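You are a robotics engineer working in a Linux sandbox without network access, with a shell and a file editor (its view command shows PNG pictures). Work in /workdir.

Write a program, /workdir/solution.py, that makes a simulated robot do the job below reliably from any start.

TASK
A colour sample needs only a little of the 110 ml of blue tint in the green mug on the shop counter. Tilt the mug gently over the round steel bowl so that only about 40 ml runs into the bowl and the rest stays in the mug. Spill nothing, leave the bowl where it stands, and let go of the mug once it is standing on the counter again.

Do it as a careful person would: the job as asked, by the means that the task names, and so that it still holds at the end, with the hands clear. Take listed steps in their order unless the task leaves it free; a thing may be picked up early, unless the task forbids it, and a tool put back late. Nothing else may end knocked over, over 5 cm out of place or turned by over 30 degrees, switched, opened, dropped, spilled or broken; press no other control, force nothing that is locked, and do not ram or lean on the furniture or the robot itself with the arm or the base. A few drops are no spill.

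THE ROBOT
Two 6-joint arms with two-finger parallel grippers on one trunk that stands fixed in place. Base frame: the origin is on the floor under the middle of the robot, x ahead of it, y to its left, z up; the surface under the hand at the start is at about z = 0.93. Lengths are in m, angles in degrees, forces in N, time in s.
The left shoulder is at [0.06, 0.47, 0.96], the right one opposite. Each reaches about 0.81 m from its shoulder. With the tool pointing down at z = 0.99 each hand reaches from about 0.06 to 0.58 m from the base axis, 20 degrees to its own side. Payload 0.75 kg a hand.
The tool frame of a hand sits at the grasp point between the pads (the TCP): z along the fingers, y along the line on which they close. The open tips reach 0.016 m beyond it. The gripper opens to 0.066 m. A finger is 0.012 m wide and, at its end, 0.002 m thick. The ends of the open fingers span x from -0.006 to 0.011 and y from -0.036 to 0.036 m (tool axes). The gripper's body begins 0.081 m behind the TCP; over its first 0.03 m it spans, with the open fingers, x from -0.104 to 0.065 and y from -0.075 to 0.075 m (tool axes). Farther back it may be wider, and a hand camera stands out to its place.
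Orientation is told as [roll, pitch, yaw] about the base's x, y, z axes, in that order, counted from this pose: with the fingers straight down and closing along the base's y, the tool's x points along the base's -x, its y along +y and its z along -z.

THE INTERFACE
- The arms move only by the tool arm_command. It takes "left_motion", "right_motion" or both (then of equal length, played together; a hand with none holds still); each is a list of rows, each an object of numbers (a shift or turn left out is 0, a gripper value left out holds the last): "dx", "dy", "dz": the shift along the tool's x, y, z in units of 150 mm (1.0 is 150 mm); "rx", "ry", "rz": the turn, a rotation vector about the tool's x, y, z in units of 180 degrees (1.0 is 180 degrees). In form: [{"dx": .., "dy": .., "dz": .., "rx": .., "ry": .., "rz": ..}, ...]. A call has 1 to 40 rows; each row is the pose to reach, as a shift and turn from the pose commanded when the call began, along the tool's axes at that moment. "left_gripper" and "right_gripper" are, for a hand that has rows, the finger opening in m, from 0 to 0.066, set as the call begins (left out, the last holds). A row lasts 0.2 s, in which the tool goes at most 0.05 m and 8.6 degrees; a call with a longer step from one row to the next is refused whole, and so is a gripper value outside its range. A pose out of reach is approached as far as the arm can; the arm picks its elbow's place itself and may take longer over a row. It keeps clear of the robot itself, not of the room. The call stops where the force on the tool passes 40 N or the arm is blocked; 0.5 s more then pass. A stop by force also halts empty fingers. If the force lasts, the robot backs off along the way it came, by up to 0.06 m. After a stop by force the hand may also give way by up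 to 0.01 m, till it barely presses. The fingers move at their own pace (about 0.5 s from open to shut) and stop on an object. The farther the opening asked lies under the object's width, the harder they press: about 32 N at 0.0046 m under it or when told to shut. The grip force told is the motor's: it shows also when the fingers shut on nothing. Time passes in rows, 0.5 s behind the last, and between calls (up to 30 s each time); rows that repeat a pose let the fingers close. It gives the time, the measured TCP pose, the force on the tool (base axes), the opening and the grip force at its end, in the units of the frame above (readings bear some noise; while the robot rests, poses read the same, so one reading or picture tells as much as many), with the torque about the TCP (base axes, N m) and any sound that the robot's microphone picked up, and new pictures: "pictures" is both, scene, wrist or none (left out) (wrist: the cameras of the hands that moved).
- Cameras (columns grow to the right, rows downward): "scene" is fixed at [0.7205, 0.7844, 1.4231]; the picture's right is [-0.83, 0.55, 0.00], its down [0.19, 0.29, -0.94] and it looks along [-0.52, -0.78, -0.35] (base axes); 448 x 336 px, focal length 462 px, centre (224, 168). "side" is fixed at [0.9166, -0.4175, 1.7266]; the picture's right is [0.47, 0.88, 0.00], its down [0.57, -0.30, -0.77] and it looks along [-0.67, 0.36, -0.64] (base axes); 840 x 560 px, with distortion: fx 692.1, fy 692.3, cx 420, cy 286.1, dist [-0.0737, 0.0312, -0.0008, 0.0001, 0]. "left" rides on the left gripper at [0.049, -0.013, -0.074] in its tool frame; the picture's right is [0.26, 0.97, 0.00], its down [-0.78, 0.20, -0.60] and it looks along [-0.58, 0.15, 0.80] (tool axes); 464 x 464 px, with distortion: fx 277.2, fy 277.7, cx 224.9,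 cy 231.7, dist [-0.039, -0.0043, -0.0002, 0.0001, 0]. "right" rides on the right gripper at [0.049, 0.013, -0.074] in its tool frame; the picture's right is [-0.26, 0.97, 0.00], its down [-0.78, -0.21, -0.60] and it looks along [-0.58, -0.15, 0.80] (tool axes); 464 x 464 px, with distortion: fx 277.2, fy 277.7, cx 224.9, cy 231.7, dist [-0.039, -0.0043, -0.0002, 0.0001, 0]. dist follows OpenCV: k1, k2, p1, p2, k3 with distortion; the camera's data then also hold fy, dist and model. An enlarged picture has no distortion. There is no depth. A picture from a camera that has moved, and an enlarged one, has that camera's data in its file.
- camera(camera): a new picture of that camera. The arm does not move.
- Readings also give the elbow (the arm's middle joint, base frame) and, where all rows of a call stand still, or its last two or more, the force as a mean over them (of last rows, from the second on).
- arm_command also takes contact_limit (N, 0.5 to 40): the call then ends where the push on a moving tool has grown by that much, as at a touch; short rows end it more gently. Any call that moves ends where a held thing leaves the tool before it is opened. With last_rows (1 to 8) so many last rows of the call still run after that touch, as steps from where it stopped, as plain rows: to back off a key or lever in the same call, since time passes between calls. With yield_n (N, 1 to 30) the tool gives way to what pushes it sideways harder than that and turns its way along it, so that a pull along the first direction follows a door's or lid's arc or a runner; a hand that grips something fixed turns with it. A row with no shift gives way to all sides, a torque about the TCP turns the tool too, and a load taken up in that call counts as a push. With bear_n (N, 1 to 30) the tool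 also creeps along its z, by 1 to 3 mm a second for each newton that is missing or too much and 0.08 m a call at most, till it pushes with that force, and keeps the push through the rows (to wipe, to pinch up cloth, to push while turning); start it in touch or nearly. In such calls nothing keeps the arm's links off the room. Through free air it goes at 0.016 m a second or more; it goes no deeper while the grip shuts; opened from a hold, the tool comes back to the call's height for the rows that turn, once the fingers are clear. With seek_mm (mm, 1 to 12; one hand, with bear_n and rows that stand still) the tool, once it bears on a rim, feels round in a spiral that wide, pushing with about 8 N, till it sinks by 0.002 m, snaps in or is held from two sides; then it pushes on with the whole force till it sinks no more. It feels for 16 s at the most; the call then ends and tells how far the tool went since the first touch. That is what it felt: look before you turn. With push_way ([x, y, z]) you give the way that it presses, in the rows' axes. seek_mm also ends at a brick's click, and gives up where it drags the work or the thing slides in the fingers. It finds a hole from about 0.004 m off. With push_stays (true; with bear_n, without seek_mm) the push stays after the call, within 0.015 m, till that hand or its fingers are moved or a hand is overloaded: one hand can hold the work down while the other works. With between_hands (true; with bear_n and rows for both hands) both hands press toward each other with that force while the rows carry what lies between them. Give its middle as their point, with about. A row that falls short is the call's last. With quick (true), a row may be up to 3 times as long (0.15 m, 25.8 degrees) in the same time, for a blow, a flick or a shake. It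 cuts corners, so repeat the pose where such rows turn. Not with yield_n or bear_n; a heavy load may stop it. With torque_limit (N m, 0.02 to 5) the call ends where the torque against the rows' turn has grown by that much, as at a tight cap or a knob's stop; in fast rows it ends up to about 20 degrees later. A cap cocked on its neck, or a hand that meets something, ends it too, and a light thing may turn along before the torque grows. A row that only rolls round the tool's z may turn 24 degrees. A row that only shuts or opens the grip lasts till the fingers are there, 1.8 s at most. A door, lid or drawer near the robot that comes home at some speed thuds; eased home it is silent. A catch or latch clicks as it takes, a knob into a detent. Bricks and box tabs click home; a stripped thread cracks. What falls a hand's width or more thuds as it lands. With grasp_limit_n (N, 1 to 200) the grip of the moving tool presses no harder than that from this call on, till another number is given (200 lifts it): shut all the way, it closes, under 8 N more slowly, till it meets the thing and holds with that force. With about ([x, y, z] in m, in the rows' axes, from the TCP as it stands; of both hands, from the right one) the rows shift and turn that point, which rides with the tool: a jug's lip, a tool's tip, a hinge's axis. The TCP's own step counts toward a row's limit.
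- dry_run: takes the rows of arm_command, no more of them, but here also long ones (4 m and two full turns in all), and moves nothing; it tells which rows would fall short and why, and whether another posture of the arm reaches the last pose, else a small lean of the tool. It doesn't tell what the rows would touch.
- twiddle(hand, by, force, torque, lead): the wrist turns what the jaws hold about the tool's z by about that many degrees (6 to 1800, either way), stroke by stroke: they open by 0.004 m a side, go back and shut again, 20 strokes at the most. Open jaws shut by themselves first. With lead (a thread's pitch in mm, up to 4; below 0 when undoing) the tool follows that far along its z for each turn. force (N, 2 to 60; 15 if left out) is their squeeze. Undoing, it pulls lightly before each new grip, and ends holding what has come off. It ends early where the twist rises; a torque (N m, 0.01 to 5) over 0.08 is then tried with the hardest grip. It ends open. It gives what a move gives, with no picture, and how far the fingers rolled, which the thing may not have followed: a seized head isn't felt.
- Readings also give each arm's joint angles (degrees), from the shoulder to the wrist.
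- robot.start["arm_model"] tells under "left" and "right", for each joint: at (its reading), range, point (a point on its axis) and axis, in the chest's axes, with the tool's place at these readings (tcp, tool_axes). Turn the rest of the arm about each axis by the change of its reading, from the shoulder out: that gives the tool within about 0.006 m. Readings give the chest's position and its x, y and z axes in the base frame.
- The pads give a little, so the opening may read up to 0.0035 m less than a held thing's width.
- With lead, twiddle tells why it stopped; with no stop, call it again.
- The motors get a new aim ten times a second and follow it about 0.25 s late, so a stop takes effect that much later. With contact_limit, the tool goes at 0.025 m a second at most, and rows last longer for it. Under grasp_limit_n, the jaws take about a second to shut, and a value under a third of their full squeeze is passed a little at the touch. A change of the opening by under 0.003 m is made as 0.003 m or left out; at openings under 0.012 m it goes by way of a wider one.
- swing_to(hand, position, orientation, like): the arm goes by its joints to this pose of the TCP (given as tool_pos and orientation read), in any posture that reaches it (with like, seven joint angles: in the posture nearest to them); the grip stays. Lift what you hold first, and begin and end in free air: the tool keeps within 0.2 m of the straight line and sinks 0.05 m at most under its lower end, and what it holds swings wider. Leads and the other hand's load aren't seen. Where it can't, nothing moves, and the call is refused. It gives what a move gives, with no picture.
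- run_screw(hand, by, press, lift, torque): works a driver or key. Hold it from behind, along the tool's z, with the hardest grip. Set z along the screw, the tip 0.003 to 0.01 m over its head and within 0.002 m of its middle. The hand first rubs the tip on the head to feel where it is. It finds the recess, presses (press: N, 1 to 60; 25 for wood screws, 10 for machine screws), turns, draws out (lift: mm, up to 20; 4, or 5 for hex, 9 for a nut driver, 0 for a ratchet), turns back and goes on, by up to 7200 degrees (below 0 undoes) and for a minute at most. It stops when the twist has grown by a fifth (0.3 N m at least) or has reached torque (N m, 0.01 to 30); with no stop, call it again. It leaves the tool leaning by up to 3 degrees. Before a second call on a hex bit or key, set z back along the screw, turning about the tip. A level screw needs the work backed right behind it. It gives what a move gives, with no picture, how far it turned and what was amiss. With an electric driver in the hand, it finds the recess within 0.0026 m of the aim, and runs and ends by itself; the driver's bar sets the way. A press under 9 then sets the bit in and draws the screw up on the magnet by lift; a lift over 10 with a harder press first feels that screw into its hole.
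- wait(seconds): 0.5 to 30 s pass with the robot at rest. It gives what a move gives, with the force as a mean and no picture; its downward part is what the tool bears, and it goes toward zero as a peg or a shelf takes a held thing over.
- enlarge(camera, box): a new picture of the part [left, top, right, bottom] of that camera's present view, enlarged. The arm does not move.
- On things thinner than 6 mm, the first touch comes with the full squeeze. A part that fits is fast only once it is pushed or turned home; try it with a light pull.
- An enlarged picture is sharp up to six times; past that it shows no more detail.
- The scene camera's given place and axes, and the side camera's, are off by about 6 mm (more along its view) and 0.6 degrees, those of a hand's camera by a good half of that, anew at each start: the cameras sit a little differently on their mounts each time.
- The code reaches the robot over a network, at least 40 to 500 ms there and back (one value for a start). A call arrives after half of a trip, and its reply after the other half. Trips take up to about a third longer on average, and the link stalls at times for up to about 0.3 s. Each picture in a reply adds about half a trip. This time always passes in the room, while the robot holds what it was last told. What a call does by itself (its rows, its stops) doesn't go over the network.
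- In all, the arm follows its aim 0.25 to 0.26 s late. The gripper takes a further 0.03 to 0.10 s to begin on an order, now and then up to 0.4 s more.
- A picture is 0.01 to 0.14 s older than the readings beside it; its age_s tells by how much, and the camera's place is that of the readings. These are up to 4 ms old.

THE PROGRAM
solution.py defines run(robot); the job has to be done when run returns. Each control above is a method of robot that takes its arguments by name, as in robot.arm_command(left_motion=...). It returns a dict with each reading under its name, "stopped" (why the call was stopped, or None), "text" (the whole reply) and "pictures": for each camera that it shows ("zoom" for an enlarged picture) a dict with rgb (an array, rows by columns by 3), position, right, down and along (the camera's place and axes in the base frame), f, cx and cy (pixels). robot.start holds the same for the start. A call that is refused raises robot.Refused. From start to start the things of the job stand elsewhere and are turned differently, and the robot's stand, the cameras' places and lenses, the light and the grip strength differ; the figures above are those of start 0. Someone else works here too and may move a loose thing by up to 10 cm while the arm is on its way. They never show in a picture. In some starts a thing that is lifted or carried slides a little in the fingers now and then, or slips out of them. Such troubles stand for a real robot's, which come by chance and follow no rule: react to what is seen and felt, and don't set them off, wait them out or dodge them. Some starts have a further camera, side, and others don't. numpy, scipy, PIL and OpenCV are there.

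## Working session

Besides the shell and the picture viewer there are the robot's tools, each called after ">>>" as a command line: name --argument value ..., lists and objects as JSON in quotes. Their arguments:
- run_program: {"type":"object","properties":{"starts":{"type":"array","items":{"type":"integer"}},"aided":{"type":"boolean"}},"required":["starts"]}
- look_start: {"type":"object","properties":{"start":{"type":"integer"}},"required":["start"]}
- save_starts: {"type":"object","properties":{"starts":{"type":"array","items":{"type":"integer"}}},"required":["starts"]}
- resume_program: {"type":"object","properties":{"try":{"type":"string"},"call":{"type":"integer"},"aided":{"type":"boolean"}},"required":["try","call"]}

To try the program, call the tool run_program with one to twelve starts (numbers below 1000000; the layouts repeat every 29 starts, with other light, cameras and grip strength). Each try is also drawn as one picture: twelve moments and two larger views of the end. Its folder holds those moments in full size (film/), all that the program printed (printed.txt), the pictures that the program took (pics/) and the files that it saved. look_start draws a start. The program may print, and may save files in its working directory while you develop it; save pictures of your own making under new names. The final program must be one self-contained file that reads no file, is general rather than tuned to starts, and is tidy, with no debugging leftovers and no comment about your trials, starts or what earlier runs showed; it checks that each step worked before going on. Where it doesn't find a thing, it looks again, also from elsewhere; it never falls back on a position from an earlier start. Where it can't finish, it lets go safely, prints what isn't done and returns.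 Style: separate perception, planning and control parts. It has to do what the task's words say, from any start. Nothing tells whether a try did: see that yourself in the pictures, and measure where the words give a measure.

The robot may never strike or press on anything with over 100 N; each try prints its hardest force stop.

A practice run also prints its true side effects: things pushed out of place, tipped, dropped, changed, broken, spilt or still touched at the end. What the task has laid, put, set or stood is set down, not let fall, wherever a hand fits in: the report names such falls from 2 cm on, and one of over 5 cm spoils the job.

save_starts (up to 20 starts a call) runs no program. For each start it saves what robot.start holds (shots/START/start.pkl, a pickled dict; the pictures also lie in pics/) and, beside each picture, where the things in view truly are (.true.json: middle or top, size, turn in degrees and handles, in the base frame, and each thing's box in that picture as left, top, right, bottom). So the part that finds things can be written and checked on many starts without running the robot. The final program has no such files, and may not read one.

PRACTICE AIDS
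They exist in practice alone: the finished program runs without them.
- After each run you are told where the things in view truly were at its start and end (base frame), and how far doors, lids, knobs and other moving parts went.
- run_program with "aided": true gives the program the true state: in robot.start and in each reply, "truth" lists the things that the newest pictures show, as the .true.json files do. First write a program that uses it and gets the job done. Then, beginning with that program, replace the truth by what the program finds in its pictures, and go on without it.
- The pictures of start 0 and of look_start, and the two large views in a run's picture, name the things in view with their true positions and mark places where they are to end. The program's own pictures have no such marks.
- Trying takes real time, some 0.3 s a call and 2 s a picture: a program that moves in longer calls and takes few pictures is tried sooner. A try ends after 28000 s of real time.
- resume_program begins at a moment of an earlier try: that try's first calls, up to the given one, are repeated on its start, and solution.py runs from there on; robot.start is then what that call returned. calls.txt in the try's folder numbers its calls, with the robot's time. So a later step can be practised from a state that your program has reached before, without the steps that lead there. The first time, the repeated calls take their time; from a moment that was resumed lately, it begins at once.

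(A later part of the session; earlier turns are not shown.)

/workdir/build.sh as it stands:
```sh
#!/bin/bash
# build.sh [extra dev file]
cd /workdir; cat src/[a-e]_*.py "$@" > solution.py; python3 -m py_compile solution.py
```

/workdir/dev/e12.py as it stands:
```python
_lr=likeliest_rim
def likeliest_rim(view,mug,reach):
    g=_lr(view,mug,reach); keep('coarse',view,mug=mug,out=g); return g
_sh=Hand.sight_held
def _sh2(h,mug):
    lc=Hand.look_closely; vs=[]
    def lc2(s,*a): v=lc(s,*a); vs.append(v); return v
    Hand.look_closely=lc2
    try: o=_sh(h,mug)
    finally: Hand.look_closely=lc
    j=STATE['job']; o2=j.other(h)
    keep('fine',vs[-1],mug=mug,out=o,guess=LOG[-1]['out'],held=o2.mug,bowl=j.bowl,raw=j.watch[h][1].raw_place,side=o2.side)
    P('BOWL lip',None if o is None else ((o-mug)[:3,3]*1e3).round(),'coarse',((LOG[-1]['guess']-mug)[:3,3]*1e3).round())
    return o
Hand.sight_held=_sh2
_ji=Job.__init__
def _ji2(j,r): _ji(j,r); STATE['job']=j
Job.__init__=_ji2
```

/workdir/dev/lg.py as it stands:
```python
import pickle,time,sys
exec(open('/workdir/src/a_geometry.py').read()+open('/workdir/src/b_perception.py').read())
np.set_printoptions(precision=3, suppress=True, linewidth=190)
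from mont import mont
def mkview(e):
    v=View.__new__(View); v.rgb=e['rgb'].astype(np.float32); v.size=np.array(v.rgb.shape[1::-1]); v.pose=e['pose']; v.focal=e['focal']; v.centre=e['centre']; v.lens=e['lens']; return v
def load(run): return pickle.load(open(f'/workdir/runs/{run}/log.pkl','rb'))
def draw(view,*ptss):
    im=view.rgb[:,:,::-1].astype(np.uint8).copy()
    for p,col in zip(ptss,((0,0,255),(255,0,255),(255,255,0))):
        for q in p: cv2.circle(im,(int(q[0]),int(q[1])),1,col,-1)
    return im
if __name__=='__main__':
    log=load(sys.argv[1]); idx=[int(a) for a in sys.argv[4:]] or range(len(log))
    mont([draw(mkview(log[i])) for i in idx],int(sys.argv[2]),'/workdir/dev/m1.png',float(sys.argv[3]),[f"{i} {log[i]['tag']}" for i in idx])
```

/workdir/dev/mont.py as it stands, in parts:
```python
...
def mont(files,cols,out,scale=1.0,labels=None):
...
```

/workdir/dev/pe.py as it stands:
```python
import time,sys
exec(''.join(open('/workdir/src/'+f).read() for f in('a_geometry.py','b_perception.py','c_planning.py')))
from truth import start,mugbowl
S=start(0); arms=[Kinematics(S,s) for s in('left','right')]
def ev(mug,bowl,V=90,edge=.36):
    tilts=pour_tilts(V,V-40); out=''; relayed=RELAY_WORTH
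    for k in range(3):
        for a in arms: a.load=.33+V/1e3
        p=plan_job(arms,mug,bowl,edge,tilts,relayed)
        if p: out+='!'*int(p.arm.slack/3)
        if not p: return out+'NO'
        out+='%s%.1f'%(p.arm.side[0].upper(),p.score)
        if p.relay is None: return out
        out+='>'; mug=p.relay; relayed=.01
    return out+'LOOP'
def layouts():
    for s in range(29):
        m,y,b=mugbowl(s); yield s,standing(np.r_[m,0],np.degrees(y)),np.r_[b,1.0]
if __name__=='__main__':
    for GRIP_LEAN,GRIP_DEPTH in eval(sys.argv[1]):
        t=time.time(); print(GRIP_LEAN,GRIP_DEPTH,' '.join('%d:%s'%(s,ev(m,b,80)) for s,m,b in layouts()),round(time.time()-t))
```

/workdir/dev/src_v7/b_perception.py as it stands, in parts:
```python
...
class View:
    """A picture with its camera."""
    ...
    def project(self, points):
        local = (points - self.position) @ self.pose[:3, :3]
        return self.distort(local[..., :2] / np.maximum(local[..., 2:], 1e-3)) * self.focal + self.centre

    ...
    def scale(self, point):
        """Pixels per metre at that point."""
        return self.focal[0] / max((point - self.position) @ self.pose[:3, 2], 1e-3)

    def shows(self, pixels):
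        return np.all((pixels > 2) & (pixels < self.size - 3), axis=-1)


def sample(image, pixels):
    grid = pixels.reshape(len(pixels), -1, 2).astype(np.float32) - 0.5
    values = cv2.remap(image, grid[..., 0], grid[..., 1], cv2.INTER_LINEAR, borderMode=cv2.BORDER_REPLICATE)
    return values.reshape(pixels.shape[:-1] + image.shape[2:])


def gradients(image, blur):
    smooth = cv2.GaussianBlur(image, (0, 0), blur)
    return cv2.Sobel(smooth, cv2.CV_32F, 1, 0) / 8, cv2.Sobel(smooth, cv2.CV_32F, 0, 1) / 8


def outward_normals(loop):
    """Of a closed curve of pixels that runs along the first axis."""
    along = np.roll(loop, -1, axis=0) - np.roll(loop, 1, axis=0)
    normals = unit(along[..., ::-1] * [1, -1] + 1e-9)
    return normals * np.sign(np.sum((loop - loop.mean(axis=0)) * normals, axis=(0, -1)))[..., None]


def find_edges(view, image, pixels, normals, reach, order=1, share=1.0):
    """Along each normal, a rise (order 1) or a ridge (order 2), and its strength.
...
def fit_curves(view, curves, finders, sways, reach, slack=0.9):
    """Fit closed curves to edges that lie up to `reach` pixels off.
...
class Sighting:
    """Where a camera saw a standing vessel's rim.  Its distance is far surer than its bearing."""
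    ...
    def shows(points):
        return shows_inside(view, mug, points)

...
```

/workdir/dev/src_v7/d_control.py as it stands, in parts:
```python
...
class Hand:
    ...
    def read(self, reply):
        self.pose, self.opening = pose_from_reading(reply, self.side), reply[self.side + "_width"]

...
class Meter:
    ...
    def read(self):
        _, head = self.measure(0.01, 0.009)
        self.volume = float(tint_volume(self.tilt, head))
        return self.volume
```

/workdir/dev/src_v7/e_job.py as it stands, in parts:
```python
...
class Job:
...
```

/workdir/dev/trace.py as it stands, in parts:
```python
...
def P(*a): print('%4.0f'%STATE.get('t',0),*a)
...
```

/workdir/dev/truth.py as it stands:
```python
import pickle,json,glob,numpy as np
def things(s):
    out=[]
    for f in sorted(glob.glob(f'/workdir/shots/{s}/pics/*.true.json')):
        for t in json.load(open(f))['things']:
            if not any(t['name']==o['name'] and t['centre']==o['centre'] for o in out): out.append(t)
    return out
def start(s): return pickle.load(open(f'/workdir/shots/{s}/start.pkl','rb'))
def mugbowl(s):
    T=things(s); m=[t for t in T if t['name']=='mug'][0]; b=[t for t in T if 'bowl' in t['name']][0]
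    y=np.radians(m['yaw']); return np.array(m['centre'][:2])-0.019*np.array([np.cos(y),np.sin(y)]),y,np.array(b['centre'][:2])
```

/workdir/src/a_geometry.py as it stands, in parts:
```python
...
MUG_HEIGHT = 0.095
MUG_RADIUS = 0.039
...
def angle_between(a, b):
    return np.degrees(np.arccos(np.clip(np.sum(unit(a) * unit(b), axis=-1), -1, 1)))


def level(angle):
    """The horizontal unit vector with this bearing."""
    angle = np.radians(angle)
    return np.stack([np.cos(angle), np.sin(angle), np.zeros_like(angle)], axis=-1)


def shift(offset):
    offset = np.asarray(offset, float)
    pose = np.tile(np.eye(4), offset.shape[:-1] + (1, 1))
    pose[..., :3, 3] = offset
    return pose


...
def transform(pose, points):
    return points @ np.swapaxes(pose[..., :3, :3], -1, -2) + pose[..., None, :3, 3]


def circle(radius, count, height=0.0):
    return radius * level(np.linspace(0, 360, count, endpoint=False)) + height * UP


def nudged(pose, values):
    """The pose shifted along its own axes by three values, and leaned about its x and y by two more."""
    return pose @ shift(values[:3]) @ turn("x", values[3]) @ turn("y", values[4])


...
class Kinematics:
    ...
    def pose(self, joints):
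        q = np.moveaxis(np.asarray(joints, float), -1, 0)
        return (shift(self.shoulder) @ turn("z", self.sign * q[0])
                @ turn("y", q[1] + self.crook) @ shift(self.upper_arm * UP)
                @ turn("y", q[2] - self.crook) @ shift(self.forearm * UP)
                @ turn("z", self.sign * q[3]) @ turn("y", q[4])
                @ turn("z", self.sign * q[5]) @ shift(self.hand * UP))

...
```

```bash
cd /workdir/dev; python3 sl.py 027; python3 pe5.py "range(29)"
```

```text
027_start203 picks 4 t58 d16>-13 (30; h-5 tilt6) | t60 d-13>-8 (6; h-2 tilt10) | t207 d18>9 (10; h9 tilt2) | t212 OUT from d9 (h77 tilt5)
027_start204 picks 2 
027_start205 picks 1 t63 d18>17 (4; h8 tilt8)
027_start206 picks 1 t48 OUT from d17 (h54 tilt26)
027_start207 picks 3 t44 d15>6 (10; h3 tilt3) | t155 OUT from d16 (h108 tilt6)
027_start208 picks 1 
027_start209 picks 1 
027_start210 picks 2 t144 d17>-4 (23; h2 tilt6) | t204 d17>-7 (25; h-3 tilt7)
027_start211 picks 4 t145 d17>-8 (26; h8 tilt1)
027_start212 picks 1 t50 d18>16 (4; h20 tilt10) | t143 d14>10 (4; h30 tilt19)
027_start213 picks 1 
027_start214 picks 1 t119 d14>10 (4; h81 tilt52)
028_start215 picks 1 
028_start216 picks 1 t42 d20>17 (4; h14 tilt12)
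028_start217 picks 1 
028_start218 picks 1 
028_start219 picks 2 
028_start220 picks 3 t41 d19>17 (4; h10 tilt9) | t100 d19>17 (5; h6 tilt13)
028_start221 picks 1 
028_start222 picks 1 
028_start223 picks 2 t116 d17>15 (4; h12 tilt7)
028_start224 picks 2 
028_start225 picks 1 t49 d18>16 (4; h8 tilt12)
028_start239 picks 3 
029_start226 picks 2 t118 OUT from d17 (h71 tilt10)
029_start227 picks 1 
029_start228 picks 2 
029_start229 picks 2 
029_start230 picks 2 
029_start231 picks 1 t96 d16>11 (5; h26 tilt20)
029_start232 picks 2 t132 d18>16 (4; h9 tilt10)
029_start233 picks 2 
029_start235 picks 1 
029_start236 picks 3 t154 OUT from d16 (h31 tilt12)
029_start240 picks 2 
029_start268 picks 2 t51 d18>17 (4; h5 tilt13)
 0 L 4.9 lip 125 hd 170 in24 low 159 risky 192  || relay  9.4 [0.38 0.04] > R 7.5 lip 125 hd 180 in 0 low  22 risky 209
 1 L 3.1 lip 125 hd 160 in24 low 165 risky 195  || relay 12.9 [0.37 0.01] > R12.9 lip 155 hd 250 in 0 low  23 risky 113
 2 L10.0 lip 140 hd 190 in 0 low  78 risky 166  || relay 10.2 [0.39 0.17] > L10.0 lip 140 hd 190 in 0 low  51 risky 180
 3 L 9.6 lip 140 hd 180 in 0 low 103 risky 151  || relay 10.2 [0.37 0.05] > L 8.5 lip 140 hd 180 in 0 low   6 risky 206
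 4 --------------------------------------------  || relay 12.3 [0.37 0.  ] > R12.9 lip 155 hd 250 in 0 low  59 risky 102
 5 L12.0 lip 155 hd 220 in 0 low 217 risky 156  || relay 12.0 [0.39 0.4 ] > L12.0 lip 155 hd 220 in 0 low 217 risky 156
 6 L11.6 lip 155 hd 210 in 0 low 148 risky 172  || relay 11.8 [0.36 0.24] > L11.6 lip 155 hd 210 in 0 low 114 risky 167
 7 --------------------------------------------  || relay  4.1 [0.41 0.17] > L 3.8 lip 125 hd 170 in24 low 124 risky 176
 8 --------------------------------------------  || relay 12.8 [ 0.35 -0.02] > R12.8 lip 155 hd 240 in 0 low  55 risky 117
 9 L10.1 lip 140 hd 190 in 0 low 147 risky 169  || relay 10.1 [0.39 0.27] > L 9.6 lip 140 hd 190 in 0 low 153 risky 183
10 L11.9 lip 155 hd 210 in 0 low 140 risky 156  || relay 11.9 [0.34 0.24] > L11.9 lip 155 hd 210 in 0 low 138 risky 157
11 L10.7 lip 140 hd 180 in 0 low 145 risky 156  || relay 10.9 [0.37 0.04] > L 9.8 lip 140 hd 180 in 0 low  15 risky 186
12 L 7.7 lip 140 hd 180 in12 low 186 risky 178  || relay  9.4 [0.37 0.04] > R 8.0 lip 140 hd 170 in12 low  18 risky 212
13 L12.3 lip 155 hd 200 in 0 low  35 risky 110  || relay 12.3 [0.39 0.07] > L12.3 lip 155 hd 200 in 0 low  35 risky 110
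14 L12.5 lip 155 hd 220 in 0 low 224 risky 114  || relay 12.4 [0.37 0.36] > L12.5 lip 155 hd 220 in 0 low 224 risky 115
15 L10.7 lip 140 hd 200 in 0 low 172 risky 143  || relay 10.7 [0.43 0.26] > L10.7 lip 140 hd 200 in 0 low 172 risky 143
16 --------------------------------------------  || relay 12.9 [ 0.31 -0.05] > R10.1 lip 155 hd 170 in 0 low  16 risky 208
17 L 9.6 lip 140 hd 180 in 0 low 146 risky 173  || relay 10.2 [0.34 0.2 ] > L10.0 lip 140 hd 180 in 0 low 147 risky 172
18 L10.4 lip 140 hd 170 in 0 low 107 risky 155  || relay 11.3 [0.37 0.04] > R 6.0 lip 170 hd 120 in 0 low   8 risky 234
19 L 7.1 lip 125 hd 180 in12 low  90 risky 187  || relay  7.1 [0.46 0.18] > L 7.1 lip 125 hd 180 in12 low  90 risky 187
20 --------------------------------------------  || relay 12.7 [ 0.39 -0.01] > R12.0 lip 140 hd 240 in 0 low  88 risky 129
21 --------------------------------------------  || relay  9.8 [0.41 0.02] > R 6.0 lip 155 hd 120 in 0 low   7 risky 242
22 L10.1 lip 140 hd 180 in 0 low 116 risky 192  || relay  3.2 [0.34 0.04] > L10.1 lip 140 hd 180 in 0 low  16 risky 184
23 L 1.2 lip 125 hd 170 in24 low 126 risky 166  || relay 12.0 [0.38 0.02] > R 8.0 lip 140 hd 160 in 0 low  17 risky 221
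24 L12.1 lip 155 hd 210 in 0 low 144 risky 117  || relay 12.1 [0.45 0.26] > L12.1 lip 155 hd 210 in 0 low 144 risky 117
25 L 6.9 lip 125 hd 160 in12 low 293 risky 195  || relay 12.9 [0.37 0.01] > R12.9 lip 155 hd 250 in 0 low  37 risky  95
26 --------------------------------------------  || relay 12.6 [0.38 0.  ] > R12.0 lip 155 hd 240 in 0 low  30 risky 159
27 --------------------------------------------  || relay 12.4 [0.37 0.01] > R12.2 lip 155 hd 230 in 0 low  25 risky 149
28 L11.1 lip 140 hd 200 in 0 low  64 risky 122  || relay 11.3 [0.49 0.16] > L11.0 lip 140 hd 190 in 0 low  68 risky 134
```

```bash
cd /workdir; for r in runs/028_* runs/029_*; do echo $(basename $r) $(grep -h "plan " $r/full.txt | tail -1 | awk '{print $3}') "$(grep -h "BOWL lip\|stance" $r/full.txt | cut -c6- | tr '\n' ';' | sed 's/coarse/c/g; s/BOWL lip//g; s/  */ /g' | cut -c1-200)"; done; cat dev/lip.py
```

```text
028_start215 left  [-1. -9. 1.] c [ 4. -4. -1.];stance lip 123 heading 170 inset 12 [51. 58. 64. 70. 76.];
028_start216 left  [ 3. -17. 9.] c [11. -6. 3.]; [ 3. -18. 11.] c [12. -6. 3.];stance lip 155 heading 210 inset 41 [51. 57. 63. 69. 76.];
028_start217 left  [ 2. -8. 3.] c [ 6. -4. 0.];stance lip 155 heading 220 inset 0 [51. 57. 63. 70. 76.];
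028_start218 left  [-3. -3. -3.] c [-1. -1. -4.];stance lip 155 heading 200 inset 0 [53. 59. 65. 71. 78.];
028_start219 right  [-21. 7. 7.] c [-26. 14. 10.]; [-18. 8. 8.] c [-13. -5. 3.];stance lip -153 heading 140 inset 22 [49. 56. 62. 68. 74.];
028_start220 right  [-17. 21. 6.] c [ 13. -41. -15.]; [-16. 20. 2.] c [-15. 18. 2.];stance lip -155 heading 150 inset 27 [54. 60. 66. 73. 79.];
028_start221 left  [ 12. -10. -8.] c [ 10. -11. -6.]; [12. -9. -8.] c [ 10. -11. -6.];stance lip 140 heading 180 inset 27 [54. 61. 67. 73. 80.];
028_start222 left  [-21. -7. 3.] c [-6. 5. -4.]; [-20. -8. 4.] c [-22. -10. 5.];stance lip 140 heading 180 inset 22 [54. 60. 67. 73. 79.];
028_start223 right  [-11. -3. 5.] c [-9. -5. 5.]; [-13. -3. 5.] c [ 2. -25. -3.];stance lip -154 heading 120 inset 12 [55. 61. 68. 74. 80.];
028_start224 right  [-14. 6. 6.] c [-7. -5. 2.]; [-15. 6. 7.] c [-20. 13. 9.];stance lip -155 heading 130 inset 16 [52. 58. 64. 70. 76.];
028_start225 left  [ -3. -13. -2.] c [ 5. -6. -7.]; [ -4. -14. -2.] c [ 3. -6. -7.];stance lip 140 heading 180 inset 14 [55. 62. 68. 75. 81.];
028_start239 left  [-22. -21. 8.] c [-16. -15. 5.]; [-20. -21. 6.] c [-15. -16. 3.];stance lip 139 heading 180 inset 34 [55. 62. 68. 75. 81.];
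029_start226 right 
029_start227 left  [-17. -27. 11.] c [ -9. -20. 7.]; [-15. -28. 12.] c [ -7. -21. 8.];stance lip 155 heading 210 inset 32 [54. 61. 67. 73. 80.];
029_start228 right  None c [ 1. -51. 11.];stance lip -153 heading 260 inset 0 [51. 57. 64. 70. 76.];
029_start229 right  None c [-58. 15. 28.];stance lip -155 heading 250 inset 0 [51. 57. 63. 70. 76.];
029_start230 right  None c [-34. 6. 6.];stance lip -140 heading 250 inset 0 [50. 56. 62. 68. 74.];
029_start231 left  [ 3. -9. -7.] c [ 6. -7. -9.];stance lip 138 heading 200 inset 0 [53. 59. 65. 72. 78.];
029_start232 right  [-12. 5. -3.] c [-5. -3. -6.]; [-8. 4. -5.] c [-4. -2. -7.];stance lip -152 heading 130 inset 12 [54. 61. 67. 73. 80.];
029_start233 right  None c [-9. 39. 47.];stance lip -155 heading 250 inset 0 [50. 56. 62. 69. 75.];
029_start235 left  [ 2. -0. -7.] c [ 0. -2. -6.];stance lip 140 heading 180 inset 0 [53. 59. 65. 71. 77.];
029_start236 right  None c [ 6. -48. 5.];stance lip -155 heading 250 inset 0 [53. 60. 66. 72. 79.];
029_start240 right  None c [-13. -30. 7.];stance lip -155 heading 250 inset 0 [52. 58. 64. 70. 76.];
029_start268 right  [-3. 12. 4.] c [ 18. -14. -8.]; [-5. 13. 3.] c [ 3. 3. -3.];stance lip -140 heading 140 inset 12 [52. 58. 64. 70. 76.];
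from lg import *
import re,glob,json
def tb(run):
    for e in [json.load(open(f)) for f in glob.glob(f'/workdir/runs/{run}/pics/000_*.true.json')]:
        for t in (e['things'] if isinstance(e,dict) else e):
            if 'bowl' in t['name']: return np.array(t['centre'][:2])
from truth import mugbowl
for run in sorted(r.split('/')[-2] for a in sys.argv[1:] for r in glob.glob(f'/workdir/runs/{a}*/log.pkl')):
    L=[e for e in load(run) if e['tag']=='meter' and e['truth']]
    if not L: continue
    s=int(run.split('start')[1]); b=mugbowl(s%29)[2]
    txt=open(f'/workdir/runs/{run}/full.txt').read(); st=re.findall(r'stance lip (\S+) heading (\S+) inset (\S+)',txt)[-1]
    out=[]
    for e in (L[2],L[-1]):
        mug=e['mug']; ctr=transform(mug,np.array([[0.019,0,-0.0475]]))[0]; err=np.array(e['truth']['centre'])-ctr
        d=-UP+mug[:3,2]*mug[2,2]; lip=mug[:3,3]+unit(d)*MUG_RADIUS+err
        h=level(bearing(mug[:3,2])); o=lip[:2]-b
        out.append('err %s lip-bowl %.0f (ahead %.0f) above %.0f'%((err*1e3).round(),1e3*np.linalg.norm(o),1e3*o@h[:2],1e3*(lip[2]-1)))
    print(run[9:],L[0]['side'][0],st,' | '.join(out))
```

```bash
cd /workdir/dev; cat lg.py; cat > own.py <<'E'
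from lg import *
from PIL import Image
import glob
ims=[]
for run in sys.argv[1:]:
    L=load(run); e=[e for e in L if e['tag']=='meter'][0]; f=[e for e in L if e['tag']=='fine'][-1]
    ims.append(cv2.resize(e['rgb'],(420,420))); ims.append(cv2.resize([e for e in L if e['tag']=='coarse'][-1]['rgb'],(420,420)))
    from truth import start
    S=start(0); cam=View(S['pictures'][e['side']]); cam.pose=e['pose']
    px=cam.project(f['bowl']+circle(.0577,24)); print(run,px.round().astype(int).tolist(), (((f['bowl']+circle(.0577,24))-cam.position)@cam.pose[:3,2]).round(2))
Image.fromarray(np.vstack([np.hstack(ims[0::2]),np.hstack(ims[1::2])])).save('/tmp/own.png')
E
python3 own.py 029_start228 029_start230 029_start227
```

```text
import pickle,time,sys
exec(open('/workdir/src/a_geometry.py').read()+open('/workdir/src/b_perception.py').read())
np.set_printoptions(precision=3, suppress=True, linewidth=190)
from mont import mont
def mkview(e):
    v=View.__new__(View); v.rgb=e['rgb'].astype(np.float32); v.size=np.array(v.rgb.shape[1::-1]); v.pose=e['pose']; v.focal=e['focal']; v.centre=e['centre']; v.lens=e['lens']; return v
def load(run): return pickle.load(open(f'/workdir/runs/{run}/log.pkl','rb'))
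def draw(view,*ptss):
    im=view.rgb[:,:,::-1].astype(np.uint8).copy()
    for p,col in zip(ptss,((0,0,255),(255,0,255),(255,255,0))):
        for q in p: cv2.circle(im,(int(q[0]),int(q[1])),1,col,-1)
    return im
if __name__=='__main__':
    log=load(sys.argv[1]); idx=[int(a) for a in sys.argv[4:]] or range(len(log))
    mont([draw(mkview(log[i])) for i in idx],int(sys.argv[2]),'/workdir/dev/m1.png',float(sys.argv[3]),[f"{i} {log[i]['tag']}" for i in idx])
029_start228 [[119, 378], [130, 353], [134, 329], [133, 306], [127, 285], [114, 267], [98, 252], [76, 241], [51, 234], [23, 234], [-6, 239], [-36, 252], [-62, 271], [-83, 297], [-96, 327], [-99, 359], [-91, 389], [-74, 415], [-48, 434], [-17, 444], [16, 445], [49, 436], [78, 421], [101, 401]] [0.17 0.18 0.18 0.19 0.19 0.19 0.19 0.18 0.17 0.17 0.16 0.15 0.14 0.13 0.13 0.12 0.12 0.12 0.12 0.13 0.14 0.14 0.15 0.16]
029_start230 [[163, 378], [166, 353], [164, 330], [155, 309], [143, 292], [126, 279], [105, 270], [82, 266], [57, 268], [31, 275], [5, 289], [-17, 309], [-36, 334], [-47, 363], [-50, 393], [-43, 422], [-27, 447], [-3, 466], [26, 476], [57, 476], [88, 467], [116, 451], [138, 429], [154, 404]] [0.18 0.18 0.19 0.19 0.19 0.19 0.19 0.19 0.18 0.17 0.16 0.15 0.15 0.14 0.13 0.13 0.13 0.13 0.13 0.14 0.14 0.15 0.16 0.17]
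029_start227 [[451, 241], [421, 255], [398, 274], [382, 298], [373, 325], [372, 355], [379, 388], [395, 422], [421, 455], [455, 485], [504, 515], [566, 542], [637, 558], [707, 558], [766, 536], [802, 495], [808, 441], [785, 383], [741, 329], [685, 287], [625, 257], [571, 239], [528, 232], [487, 232]] [0.13 0.14 0.14 0.14 0.14 0.14 0.13 0.12 0.12 0.11 0.1  0.09 0.08 0.07 0.07 0.07 0.07 0.08 0.08 0.09 0.1  0.11 0.12 0.13]
```

View /tmp/own.png

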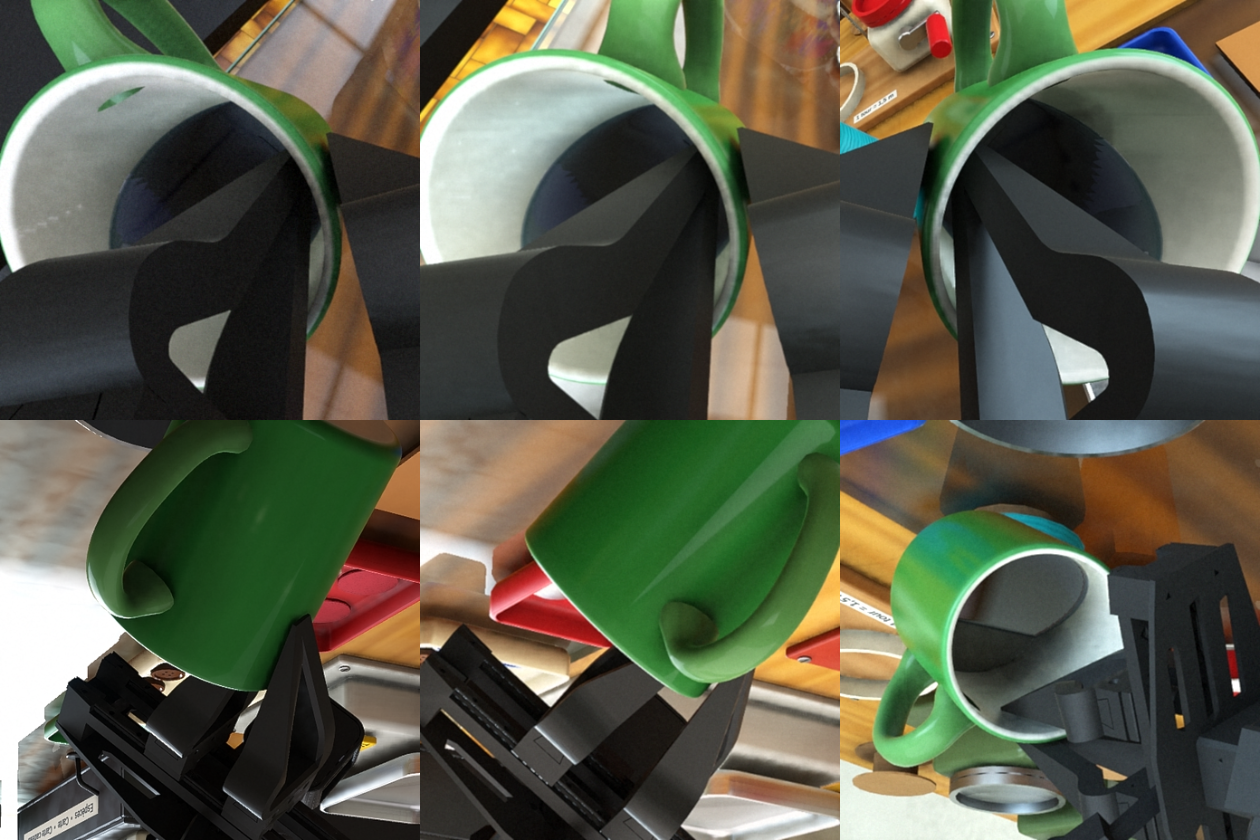

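```bash
cd /workdir/dev; cat > sil.py <<'E'
from lg import *
import glob
def mug_contour(view, mug, count=160, R=MUG_RADIUS, H=MUG_HEIGHT):
    """The closed curve on the mug's body that makes its outline in this view."""
    points = transform(mug, np.vstack([circle(R, 60, -0.001), circle(R, 60, 0.003-H)]))
    hull = points[cv2.convexHull(view.project(points).astype(np.float32), returnPoints=False)[:, 0]]
    hull = np.vstack([hull, hull[:1]])
    knots = np.concatenate([[0], np.cumsum(np.linalg.norm(np.diff(hull, axis=0), axis=1))])
    return np.column_stack([np.interp(np.linspace(0, knots[-1], count, endpoint=False), knots, c) for c in hull.T])
def glaze(view):
    red, green, blue = np.moveaxis(view.rgb, -1, 0)
    return np.clip(4 * (green - np.maximum(red, blue)) / (green + 25), 0, 1)
def body_edges(view, points, pixels, normals, reach):
    found, strength = find_edges(view, -glaze(view), pixels, normals, reach)
    return found, strength > 0.06
def fit_body(view, mug, reach=.045):
    contour = mug_contour(view, mug)
    across = slice(-reach, reach, 0.0015)
    offsets = np.mgrid[across, across, -reach:reach:5j].reshape(3, -1).T @ view.pose[:3, :3].T
    pixels = view.project(contour[::3, None] + offsets)
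    normals = outward_normals(pixels)
    dx, dy = (sample(slope, pixels) for slope in gradients(-glaze(view), 2.0))
    rise = dx * normals[..., 0] + dy * normals[..., 1] - 2 * np.abs(dx * normals[..., 1] - dy * normals[..., 0])
    mug = shift(offsets[(rise.clip(0, 0.04)*view.shows(pixels)).sum(axis=0).argmax()]) @ mug
    return mug
def refine(view, mug):
    local = transform(np.linalg.inv(mug), mug_contour(view, mug))
    values, (seen,) = fit_curves(view, lambda t: [transform(nudged(mug, t), local)], [body_edges], [0.05]*3+[3.0]*2, 0.005*view.scale(mug[:3,3]), 1.5)
    return nudged(mug, values), seen
if __name__=='__main__':
    ims=[];lab=[]
    for r in sorted(x for a in sys.argv[1:] for x in glob.glob(f'/workdir/runs/{a}*/log.pkl')):
        run=r.split('/')[-2]; L=load(run)
        idx=[i for i,e in enumerate(L) if e['tag']=='fine']
        if not idx: continue
        f=L[idx[0]]; c=[e for e in L[:idx[0]] if e['tag']=='coarse'][-1]; v=mkview(c)
        g=fit_body(v,c['mug']); m,seen=refine(v,g)
        ref=None if f['out'] is None else ((f['out']-c['mug'])[:3,3]*1e3).round()
        print(run[9:],f['side'][0],'rim',ref,'coarse',((g-c['mug'])[:3,3]*1e3).round(),'fine',((m-c['mug'])[:3,3]*1e3).round(),'seen %.2f'%seen,'face %.0f'%angle_between(v.position-m[:3,3],m[:3,2]), '' if ref is None else 'DIFF %s'%(((m-f['out'])[:3,3]*1e3).round()))
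        ims.append(cv2.resize(draw(v,v.project(mug_contour(v,m))),(300,300))); lab.append(run[9:])
    mont(ims[:24],6,'/workdir/dev/m1.png',.75,lab[:24])
E
time python3 sil.py 028 029
```

```text
215 l rim [-1. -9.  1.] coarse [ 2. -2. -0.] fine [ 2. -5. -0.] seen 0.54 face 47 DIFF [ 3.  4. -1.]
216 l rim [  3. -17.   9.] coarse [10. -6.  1.] fine [ 9. -7.  6.] seen 0.57 face 37 DIFF [ 5. 10. -4.]
217 l rim [ 2. -8.  3.] coarse [ 23.  35. -20.] fine [ 27.  35. -18.] seen 0.34 face 24 DIFF [ 25.  43. -21.]
218 l rim [-3. -3. -3.] coarse [ 9. 20. -8.] fine [-3. -4. -3.] seen 0.34 face 24 DIFF [-0. -1. -1.]
219 r rim [-21.   7.   7.] coarse [ 12. -42. -13.] fine [  7. -43. -17.] seen 0.50 face 62 DIFF [ 28. -50. -24.]
220 r rim [-17.  21.   6.] coarse [  5. -19. -18.] fine [-7.  1. -4.] seen 0.35 face 68 DIFF [ 10. -20. -10.]
221 l rim [ 12. -10.  -8.] coarse [ 38.  14. -34.] fine [ 30.  -3. -22.] seen 0.67 face 35 DIFF [ 18.   6. -14.]
222 l rim [-21.  -7.   3.] coarse [-22. -10.   5.] fine [-17.  -5.   2.] seen 0.46 face 39 DIFF [ 4.  3. -2.]
223 r rim [-11.  -3.   5.] coarse [ 18. -41.  -6.] fine [ 21. -48.  -8.] seen 0.38 face 49 DIFF [ 33. -45. -14.]
224 r rim [-14.   6.   6.] coarse [ 21. -40.  -6.] fine [  7. -23.  -1.] seen 0.40 face 31 DIFF [ 21. -29.  -7.]
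225 l rim [ -3. -13.  -2.] coarse [ 12.  11. -21.] fine [ -2. -11.  -3.] seen 0.56 face 49 DIFF [ 2.  3. -1.]
239 l rim [-22. -21.   8.] coarse [ 3. -5. -3.] fine [-20. -20.   7.] seen 0.57 face 39 DIFF [ 1.  0. -1.]
227 l rim [-17. -27.  11.] coarse [ 8. -4.  4.] fine [ -1. -12.   6.] seen 0.37 face 24 DIFF [16. 16. -5.]
228 r rim None coarse [  5. -45. -13.] fine [ -0. -37. -10.] seen 0.33 face 109 
229 r rim None coarse [ 13. -45.   1.] fine [ -1. -29.   7.] seen 0.44 face 103 
230 r rim None coarse [-25.  36.  15.] fine [-31.  40.  18.] seen 0.31 face 99 
231 l rim [ 3. -9. -7.] coarse [ 40.  17. -34.] fine [ 46.  14. -38.] seen 0.46 face 20 DIFF [ 42.  23. -30.]
232 r rim [-12.   5.  -3.] coarse [ 22. -38. -16.] fine [ 21. -34. -17.] seen 0.38 face 32 DIFF [ 33. -39. -14.]
233 r rim None coarse [  9. -20.  -7.] fine [  7. -14.  -5.] seen 0.40 face 104 
235 l rim [ 2. -0. -7.] coarse [ 16.  10. -19.] fine [  9.   8. -11.] seen 0.52 face 41 DIFF [ 7.  9. -3.]
236 r rim None coarse [  3. -22. -10.] fine [ -2. -18.  -7.] seen 0.40 face 105 
240 r rim None coarse [  3. -44. -23.] fine [ -6. -15. -11.] seen 0.46 face 107 
268 r rim [-3. 12.  4.] coarse [ 12. -18.  -8.] fine [ 21. -23.  -9.] seen 0.42 face 42 DIFF [ 25. -34. -13.]
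real	0m6.654s
user	0m6.256s
sys	0m0.591s
```

View /workdir/dev/m1.png

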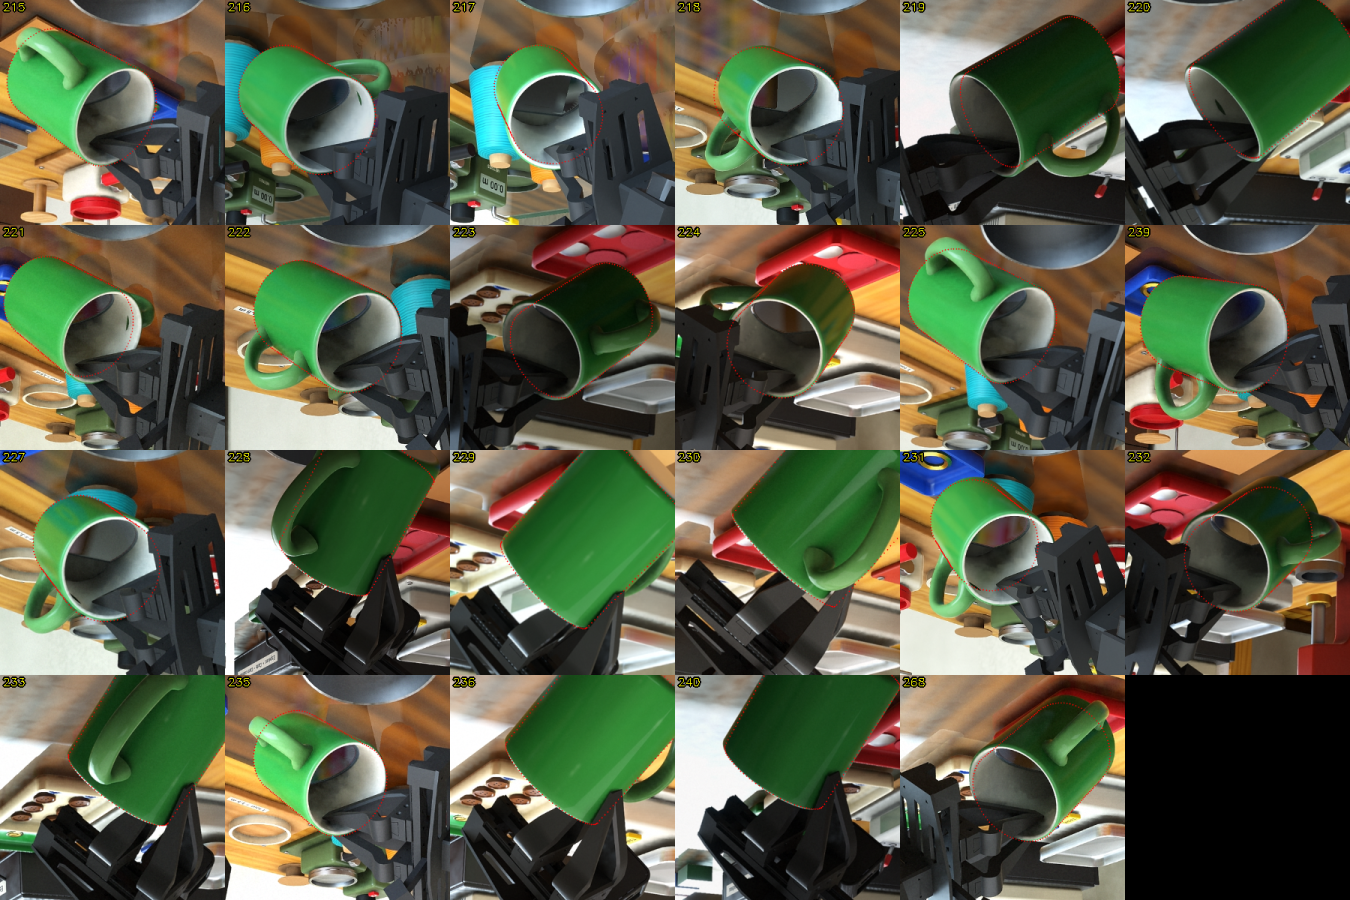

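```bash
cd /workdir/dev; cat > miss.py <<'E'
from lg import *
import glob,re
from truth import mugbowl
R=[]
for r in sorted(x for a in sys.argv[1:] for x in glob.glob(f'/workdir/runs/{a}*/log.pkl')):
    run=r.split('/')[-2]; L=load(run); s=int(run.split('start')[1])
    F=[e for e in L if e['tag']=='fine']
    if not F: continue
    f=F[-1]; c=[e for e in L if e['tag']=='coarse'][-1]
    txt=open(r.replace('log.pkl','full.txt')).read()
    b=[l for l in txt.splitlines() if l[5:10]=='bowl '][-1]; n=[float(x) for x in re.findall(r'-?\d*\.\d*',b)]
    if len(n)<7: continue
    own=np.array(n[3:5] if f['side']=='left' else n[5:7]); tb=mugbowl(s%29)[2]
    miss=None if f['out'] is None else ((f['out']-c['mug'])[:2,3]*1e3).round()
    print(run[9:],f['side'][0],'miss',miss,'fused-true',((f['bowl'][:2]-tb)*1e3).round(),'own-true',((own-tb)*1e3).round(),'watch raw-true',((f['raw'][:2]-tb)*1e3).round())
E
python3 miss.py 027 028 029
```

```text
203 r miss [-7.  6.] fused-true [ 14. -28.] own-true [  9. -24.] watch raw-true [ 29. -10.]
204 r miss [-1. 10.] fused-true [-3. -4.] own-true [-6. -2.] watch raw-true [-18.  13.]
205 l miss [-2. -8.] fused-true [ 2. -6.] own-true [ 6. -1.] watch raw-true [ 15. -24.]
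208 l miss [  3. -15.] fused-true [  2. -10.] own-true [-19. -25.] watch raw-true [ 22. -10.]
209 l miss [-17. -24.] fused-true [-8. -5.] own-true [-12.  -9.] watch raw-true [-21.  19.]
211 r miss [-12.  14.] fused-true [-7. -8.] own-true [-15.  -1.] watch raw-true [ 3. -4.]
212 l miss [-10. -14.] fused-true [ 3. -9.] own-true [  3. -12.] watch raw-true [-3. 11.]
213 l miss [ 1. -6.] fused-true [ 6. -2.] own-true [19.  7.] watch raw-true [ 18. -12.]
214 l miss [ -4. -15.] fused-true [-4. -7.] own-true [-1. -5.] watch raw-true [-10.   2.]
215 l miss [-1. -9.] fused-true [ 1. -6.] own-true [11.  0.] watch raw-true [-3.  2.]
216 l miss [  3. -18.] fused-true [ 5. -0.] own-true [-12.  -9.] watch raw-true [-8.  8.]
217 l miss [ 2. -8.] fused-true [ 6. -1.] own-true [ -3. -11.] watch raw-true [-22.  15.]
218 l miss [-3. -3.] fused-true [-1. -3.] own-true [8. 2.] watch raw-true [-13.  13.]
219 r miss [-18.   8.] fused-true [-3. -8.] own-true [  3. -15.] watch raw-true [20. 14.]
220 r miss [-16.  20.] fused-true [-5. -3.] own-true [-3. -2.] watch raw-true [-30. -23.]
221 l miss [12. -9.] fused-true [ 4. -7.] own-true [18.  3.] watch raw-true [ 3. -6.]
222 l miss [-20.  -8.] fused-true [-5. -1.] own-true [-8. -1.] watch raw-true [ 23. -21.]
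223 r miss [-13.  -3.] fused-true [-0. -9.] own-true [-6.  0.] watch raw-true [15.  5.]
224 r miss [-15.   6.] fused-true [-3. -7.] own-true [-11.   1.] watch raw-true [16. -1.]
225 l miss [ -4. -14.] fused-true [-6. -9.] own-true [ 0. -8.] watch raw-true [-22.  19.]
239 l miss [-20. -21.] fused-true [-18.   1.] own-true [-20.   0.] watch raw-true [-16.  -6.]
227 l miss [-15. -28.] fused-true [-7. -5.] own-true [-31. -22.] watch raw-true [6. 8.]
228 r miss None fused-true [-21.   7.] own-true [-17.   6.] watch raw-true [-45.  29.]
229 r miss None fused-true [ 0. -8.] own-true [-1. -4.] watch raw-true [2. 3.]
230 r miss None fused-true [-1. -7.] own-true [ 1. -9.] watch raw-true [6. 4.]
231 l miss [ 3. -9.] fused-true [ 2. -9.] own-true [ 4. -3.] watch raw-true [ 24. -25.]
232 r miss [-8.  4.] fused-true [-2. -0.] own-true [-1. -4.] watch raw-true [21. 19.]
233 r miss None fused-true [-5. -3.] own-true [-7. -2.] watch raw-true [-24.  13.]
235 l miss [ 2. -0.] fused-true [ 4. -3.] own-true [21.  8.] watch raw-true [  8. -16.]
236 r miss None fused-true [-2. -7.] own-true [-5. -3.] watch raw-true [ 3. -3.]
240 r miss None fused-true [-5. -9.] own-true [-15.  -1.] watch raw-true [ 7. -2.]
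268 r miss [-5. 13.] fused-true [-2.  1.] own-true [ 4. -5.] watch raw-true [-34.  -3.]
```

```bash
cd /workdir; grep -A1 "HIDDEN\|MOVED" runs/02[1-9]*/full.txt | cut -c1-150; cat > dev/e13.py <<'E'

# belief injection: as if somebody had moved a thing
_rng=None
def _off(j,k):
    global _rng
    if _rng is None: _rng=np.random.default_rng(int(abs(j.robot.start['left_tool_pos'][0])*1e6)+int(j.robot.start['pictures']['left']['rgb'].sum())%100000)
    return _rng.uniform(.04,.1)*level(_rng.uniform(*k))
_pl=Job.plan
def _pl2(j):
    o=_pl(j)
    if not STATE.get('mugmoved'):
        STATE['mugmoved']=1; d=_off(j,(60,300)); j.mug=shift(d)@j.mug; P('BOWL inject mug belief',d)
    return o
Job.plan=_pl2
_st=Job.stage
def _st2(j,h,t):
    if not STATE.get('bowlmoved'):
        STATE['bowlmoved']=1; d=_off(j,(0,360)); P('BOWL inject bowl belief',d,'was',j.bowl)
        j.bowl=j.bowl+d
        for k,(post,s) in list(j.watch.items()): j.watch[k]=post,Sighting(s.camera,s.place+d,s.raw_place+d)
    return _st(j,h,t)
Job.stage=_st2
E
./build.sh dev/trace.py dev/e12.py dev/e13.py
```

```text
runs/021_start1/full.txt: 340 BOWL MOVED [ 0.366 -0.119  1.   ]
runs/021_start1/full.txt- 344   hold r34.2 d19.1 lean 17.0/-1.8 az-151 w6.3 tilt 12.5 true 12 F12 q [  58   29   42  -22   98 -144]
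--
runs/021_start1/full.txt: 351 BOWL MOVED [ 0.376 -0.142  1.   ]
runs/021_start1/full.txt- 353   hold r34.3 d19.4 lean 17.5/-1.6 az-151 w6.3 tilt 54.8 true 55 F18 q [  61    6   93  -63   79 -142]
--
runs/021_start26/full.txt: 141 BOWL HIDDEN [ 0.434 -0.174  1.   ]
runs/021_start26/full.txt- 146   hold r34.3 d16.1 lean 23.1/-1.3 az-61 w7.3 tilt 5.2 true 4 F12 q [  56   18   62  -23   86 -126]
--
runs/021_start4/full.txt: 115 BOWL MOVED [ 0.364 -0.16   1.   ]
runs/021_start4/full.txt- 119   hold r34.3 d18.5 lean 22.1/-1.1 az-58 w7.7 tilt 7.5 true 8 F28 q [  59   22   53  -22   96 -130]
--
runs/021_start4/full.txt: 127 BOWL MOVED [ 0.374 -0.18   1.   ]
runs/021_start4/full.txt- 130   hold r34.3 d18.8 lean 22.4/-1.1 az-58 w7.7 tilt 54.7 true 56 F18 q [  60   -2  102  -67   74 -138]
--
runs/029_start226/full.txt: 113 BOWL HIDDEN [ 0.442 -0.115  1.   ]
runs/029_start226/full.txt-Beginning anew: the right arm was stopped: stopped in row 8 (right hand): the held thing left the tool; the commanded pose 
--
runs/029_start229/full.txt: 120 BOWL HIDDEN [ 0.435 -0.173  1.   ]
runs/029_start229/full.txt- 125   hold r34.6 d18.2 lean 17.7/-0.8 az59 w6.2 tilt 12.6 true None F29 q [ 44  29  51  12  78 124]
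```

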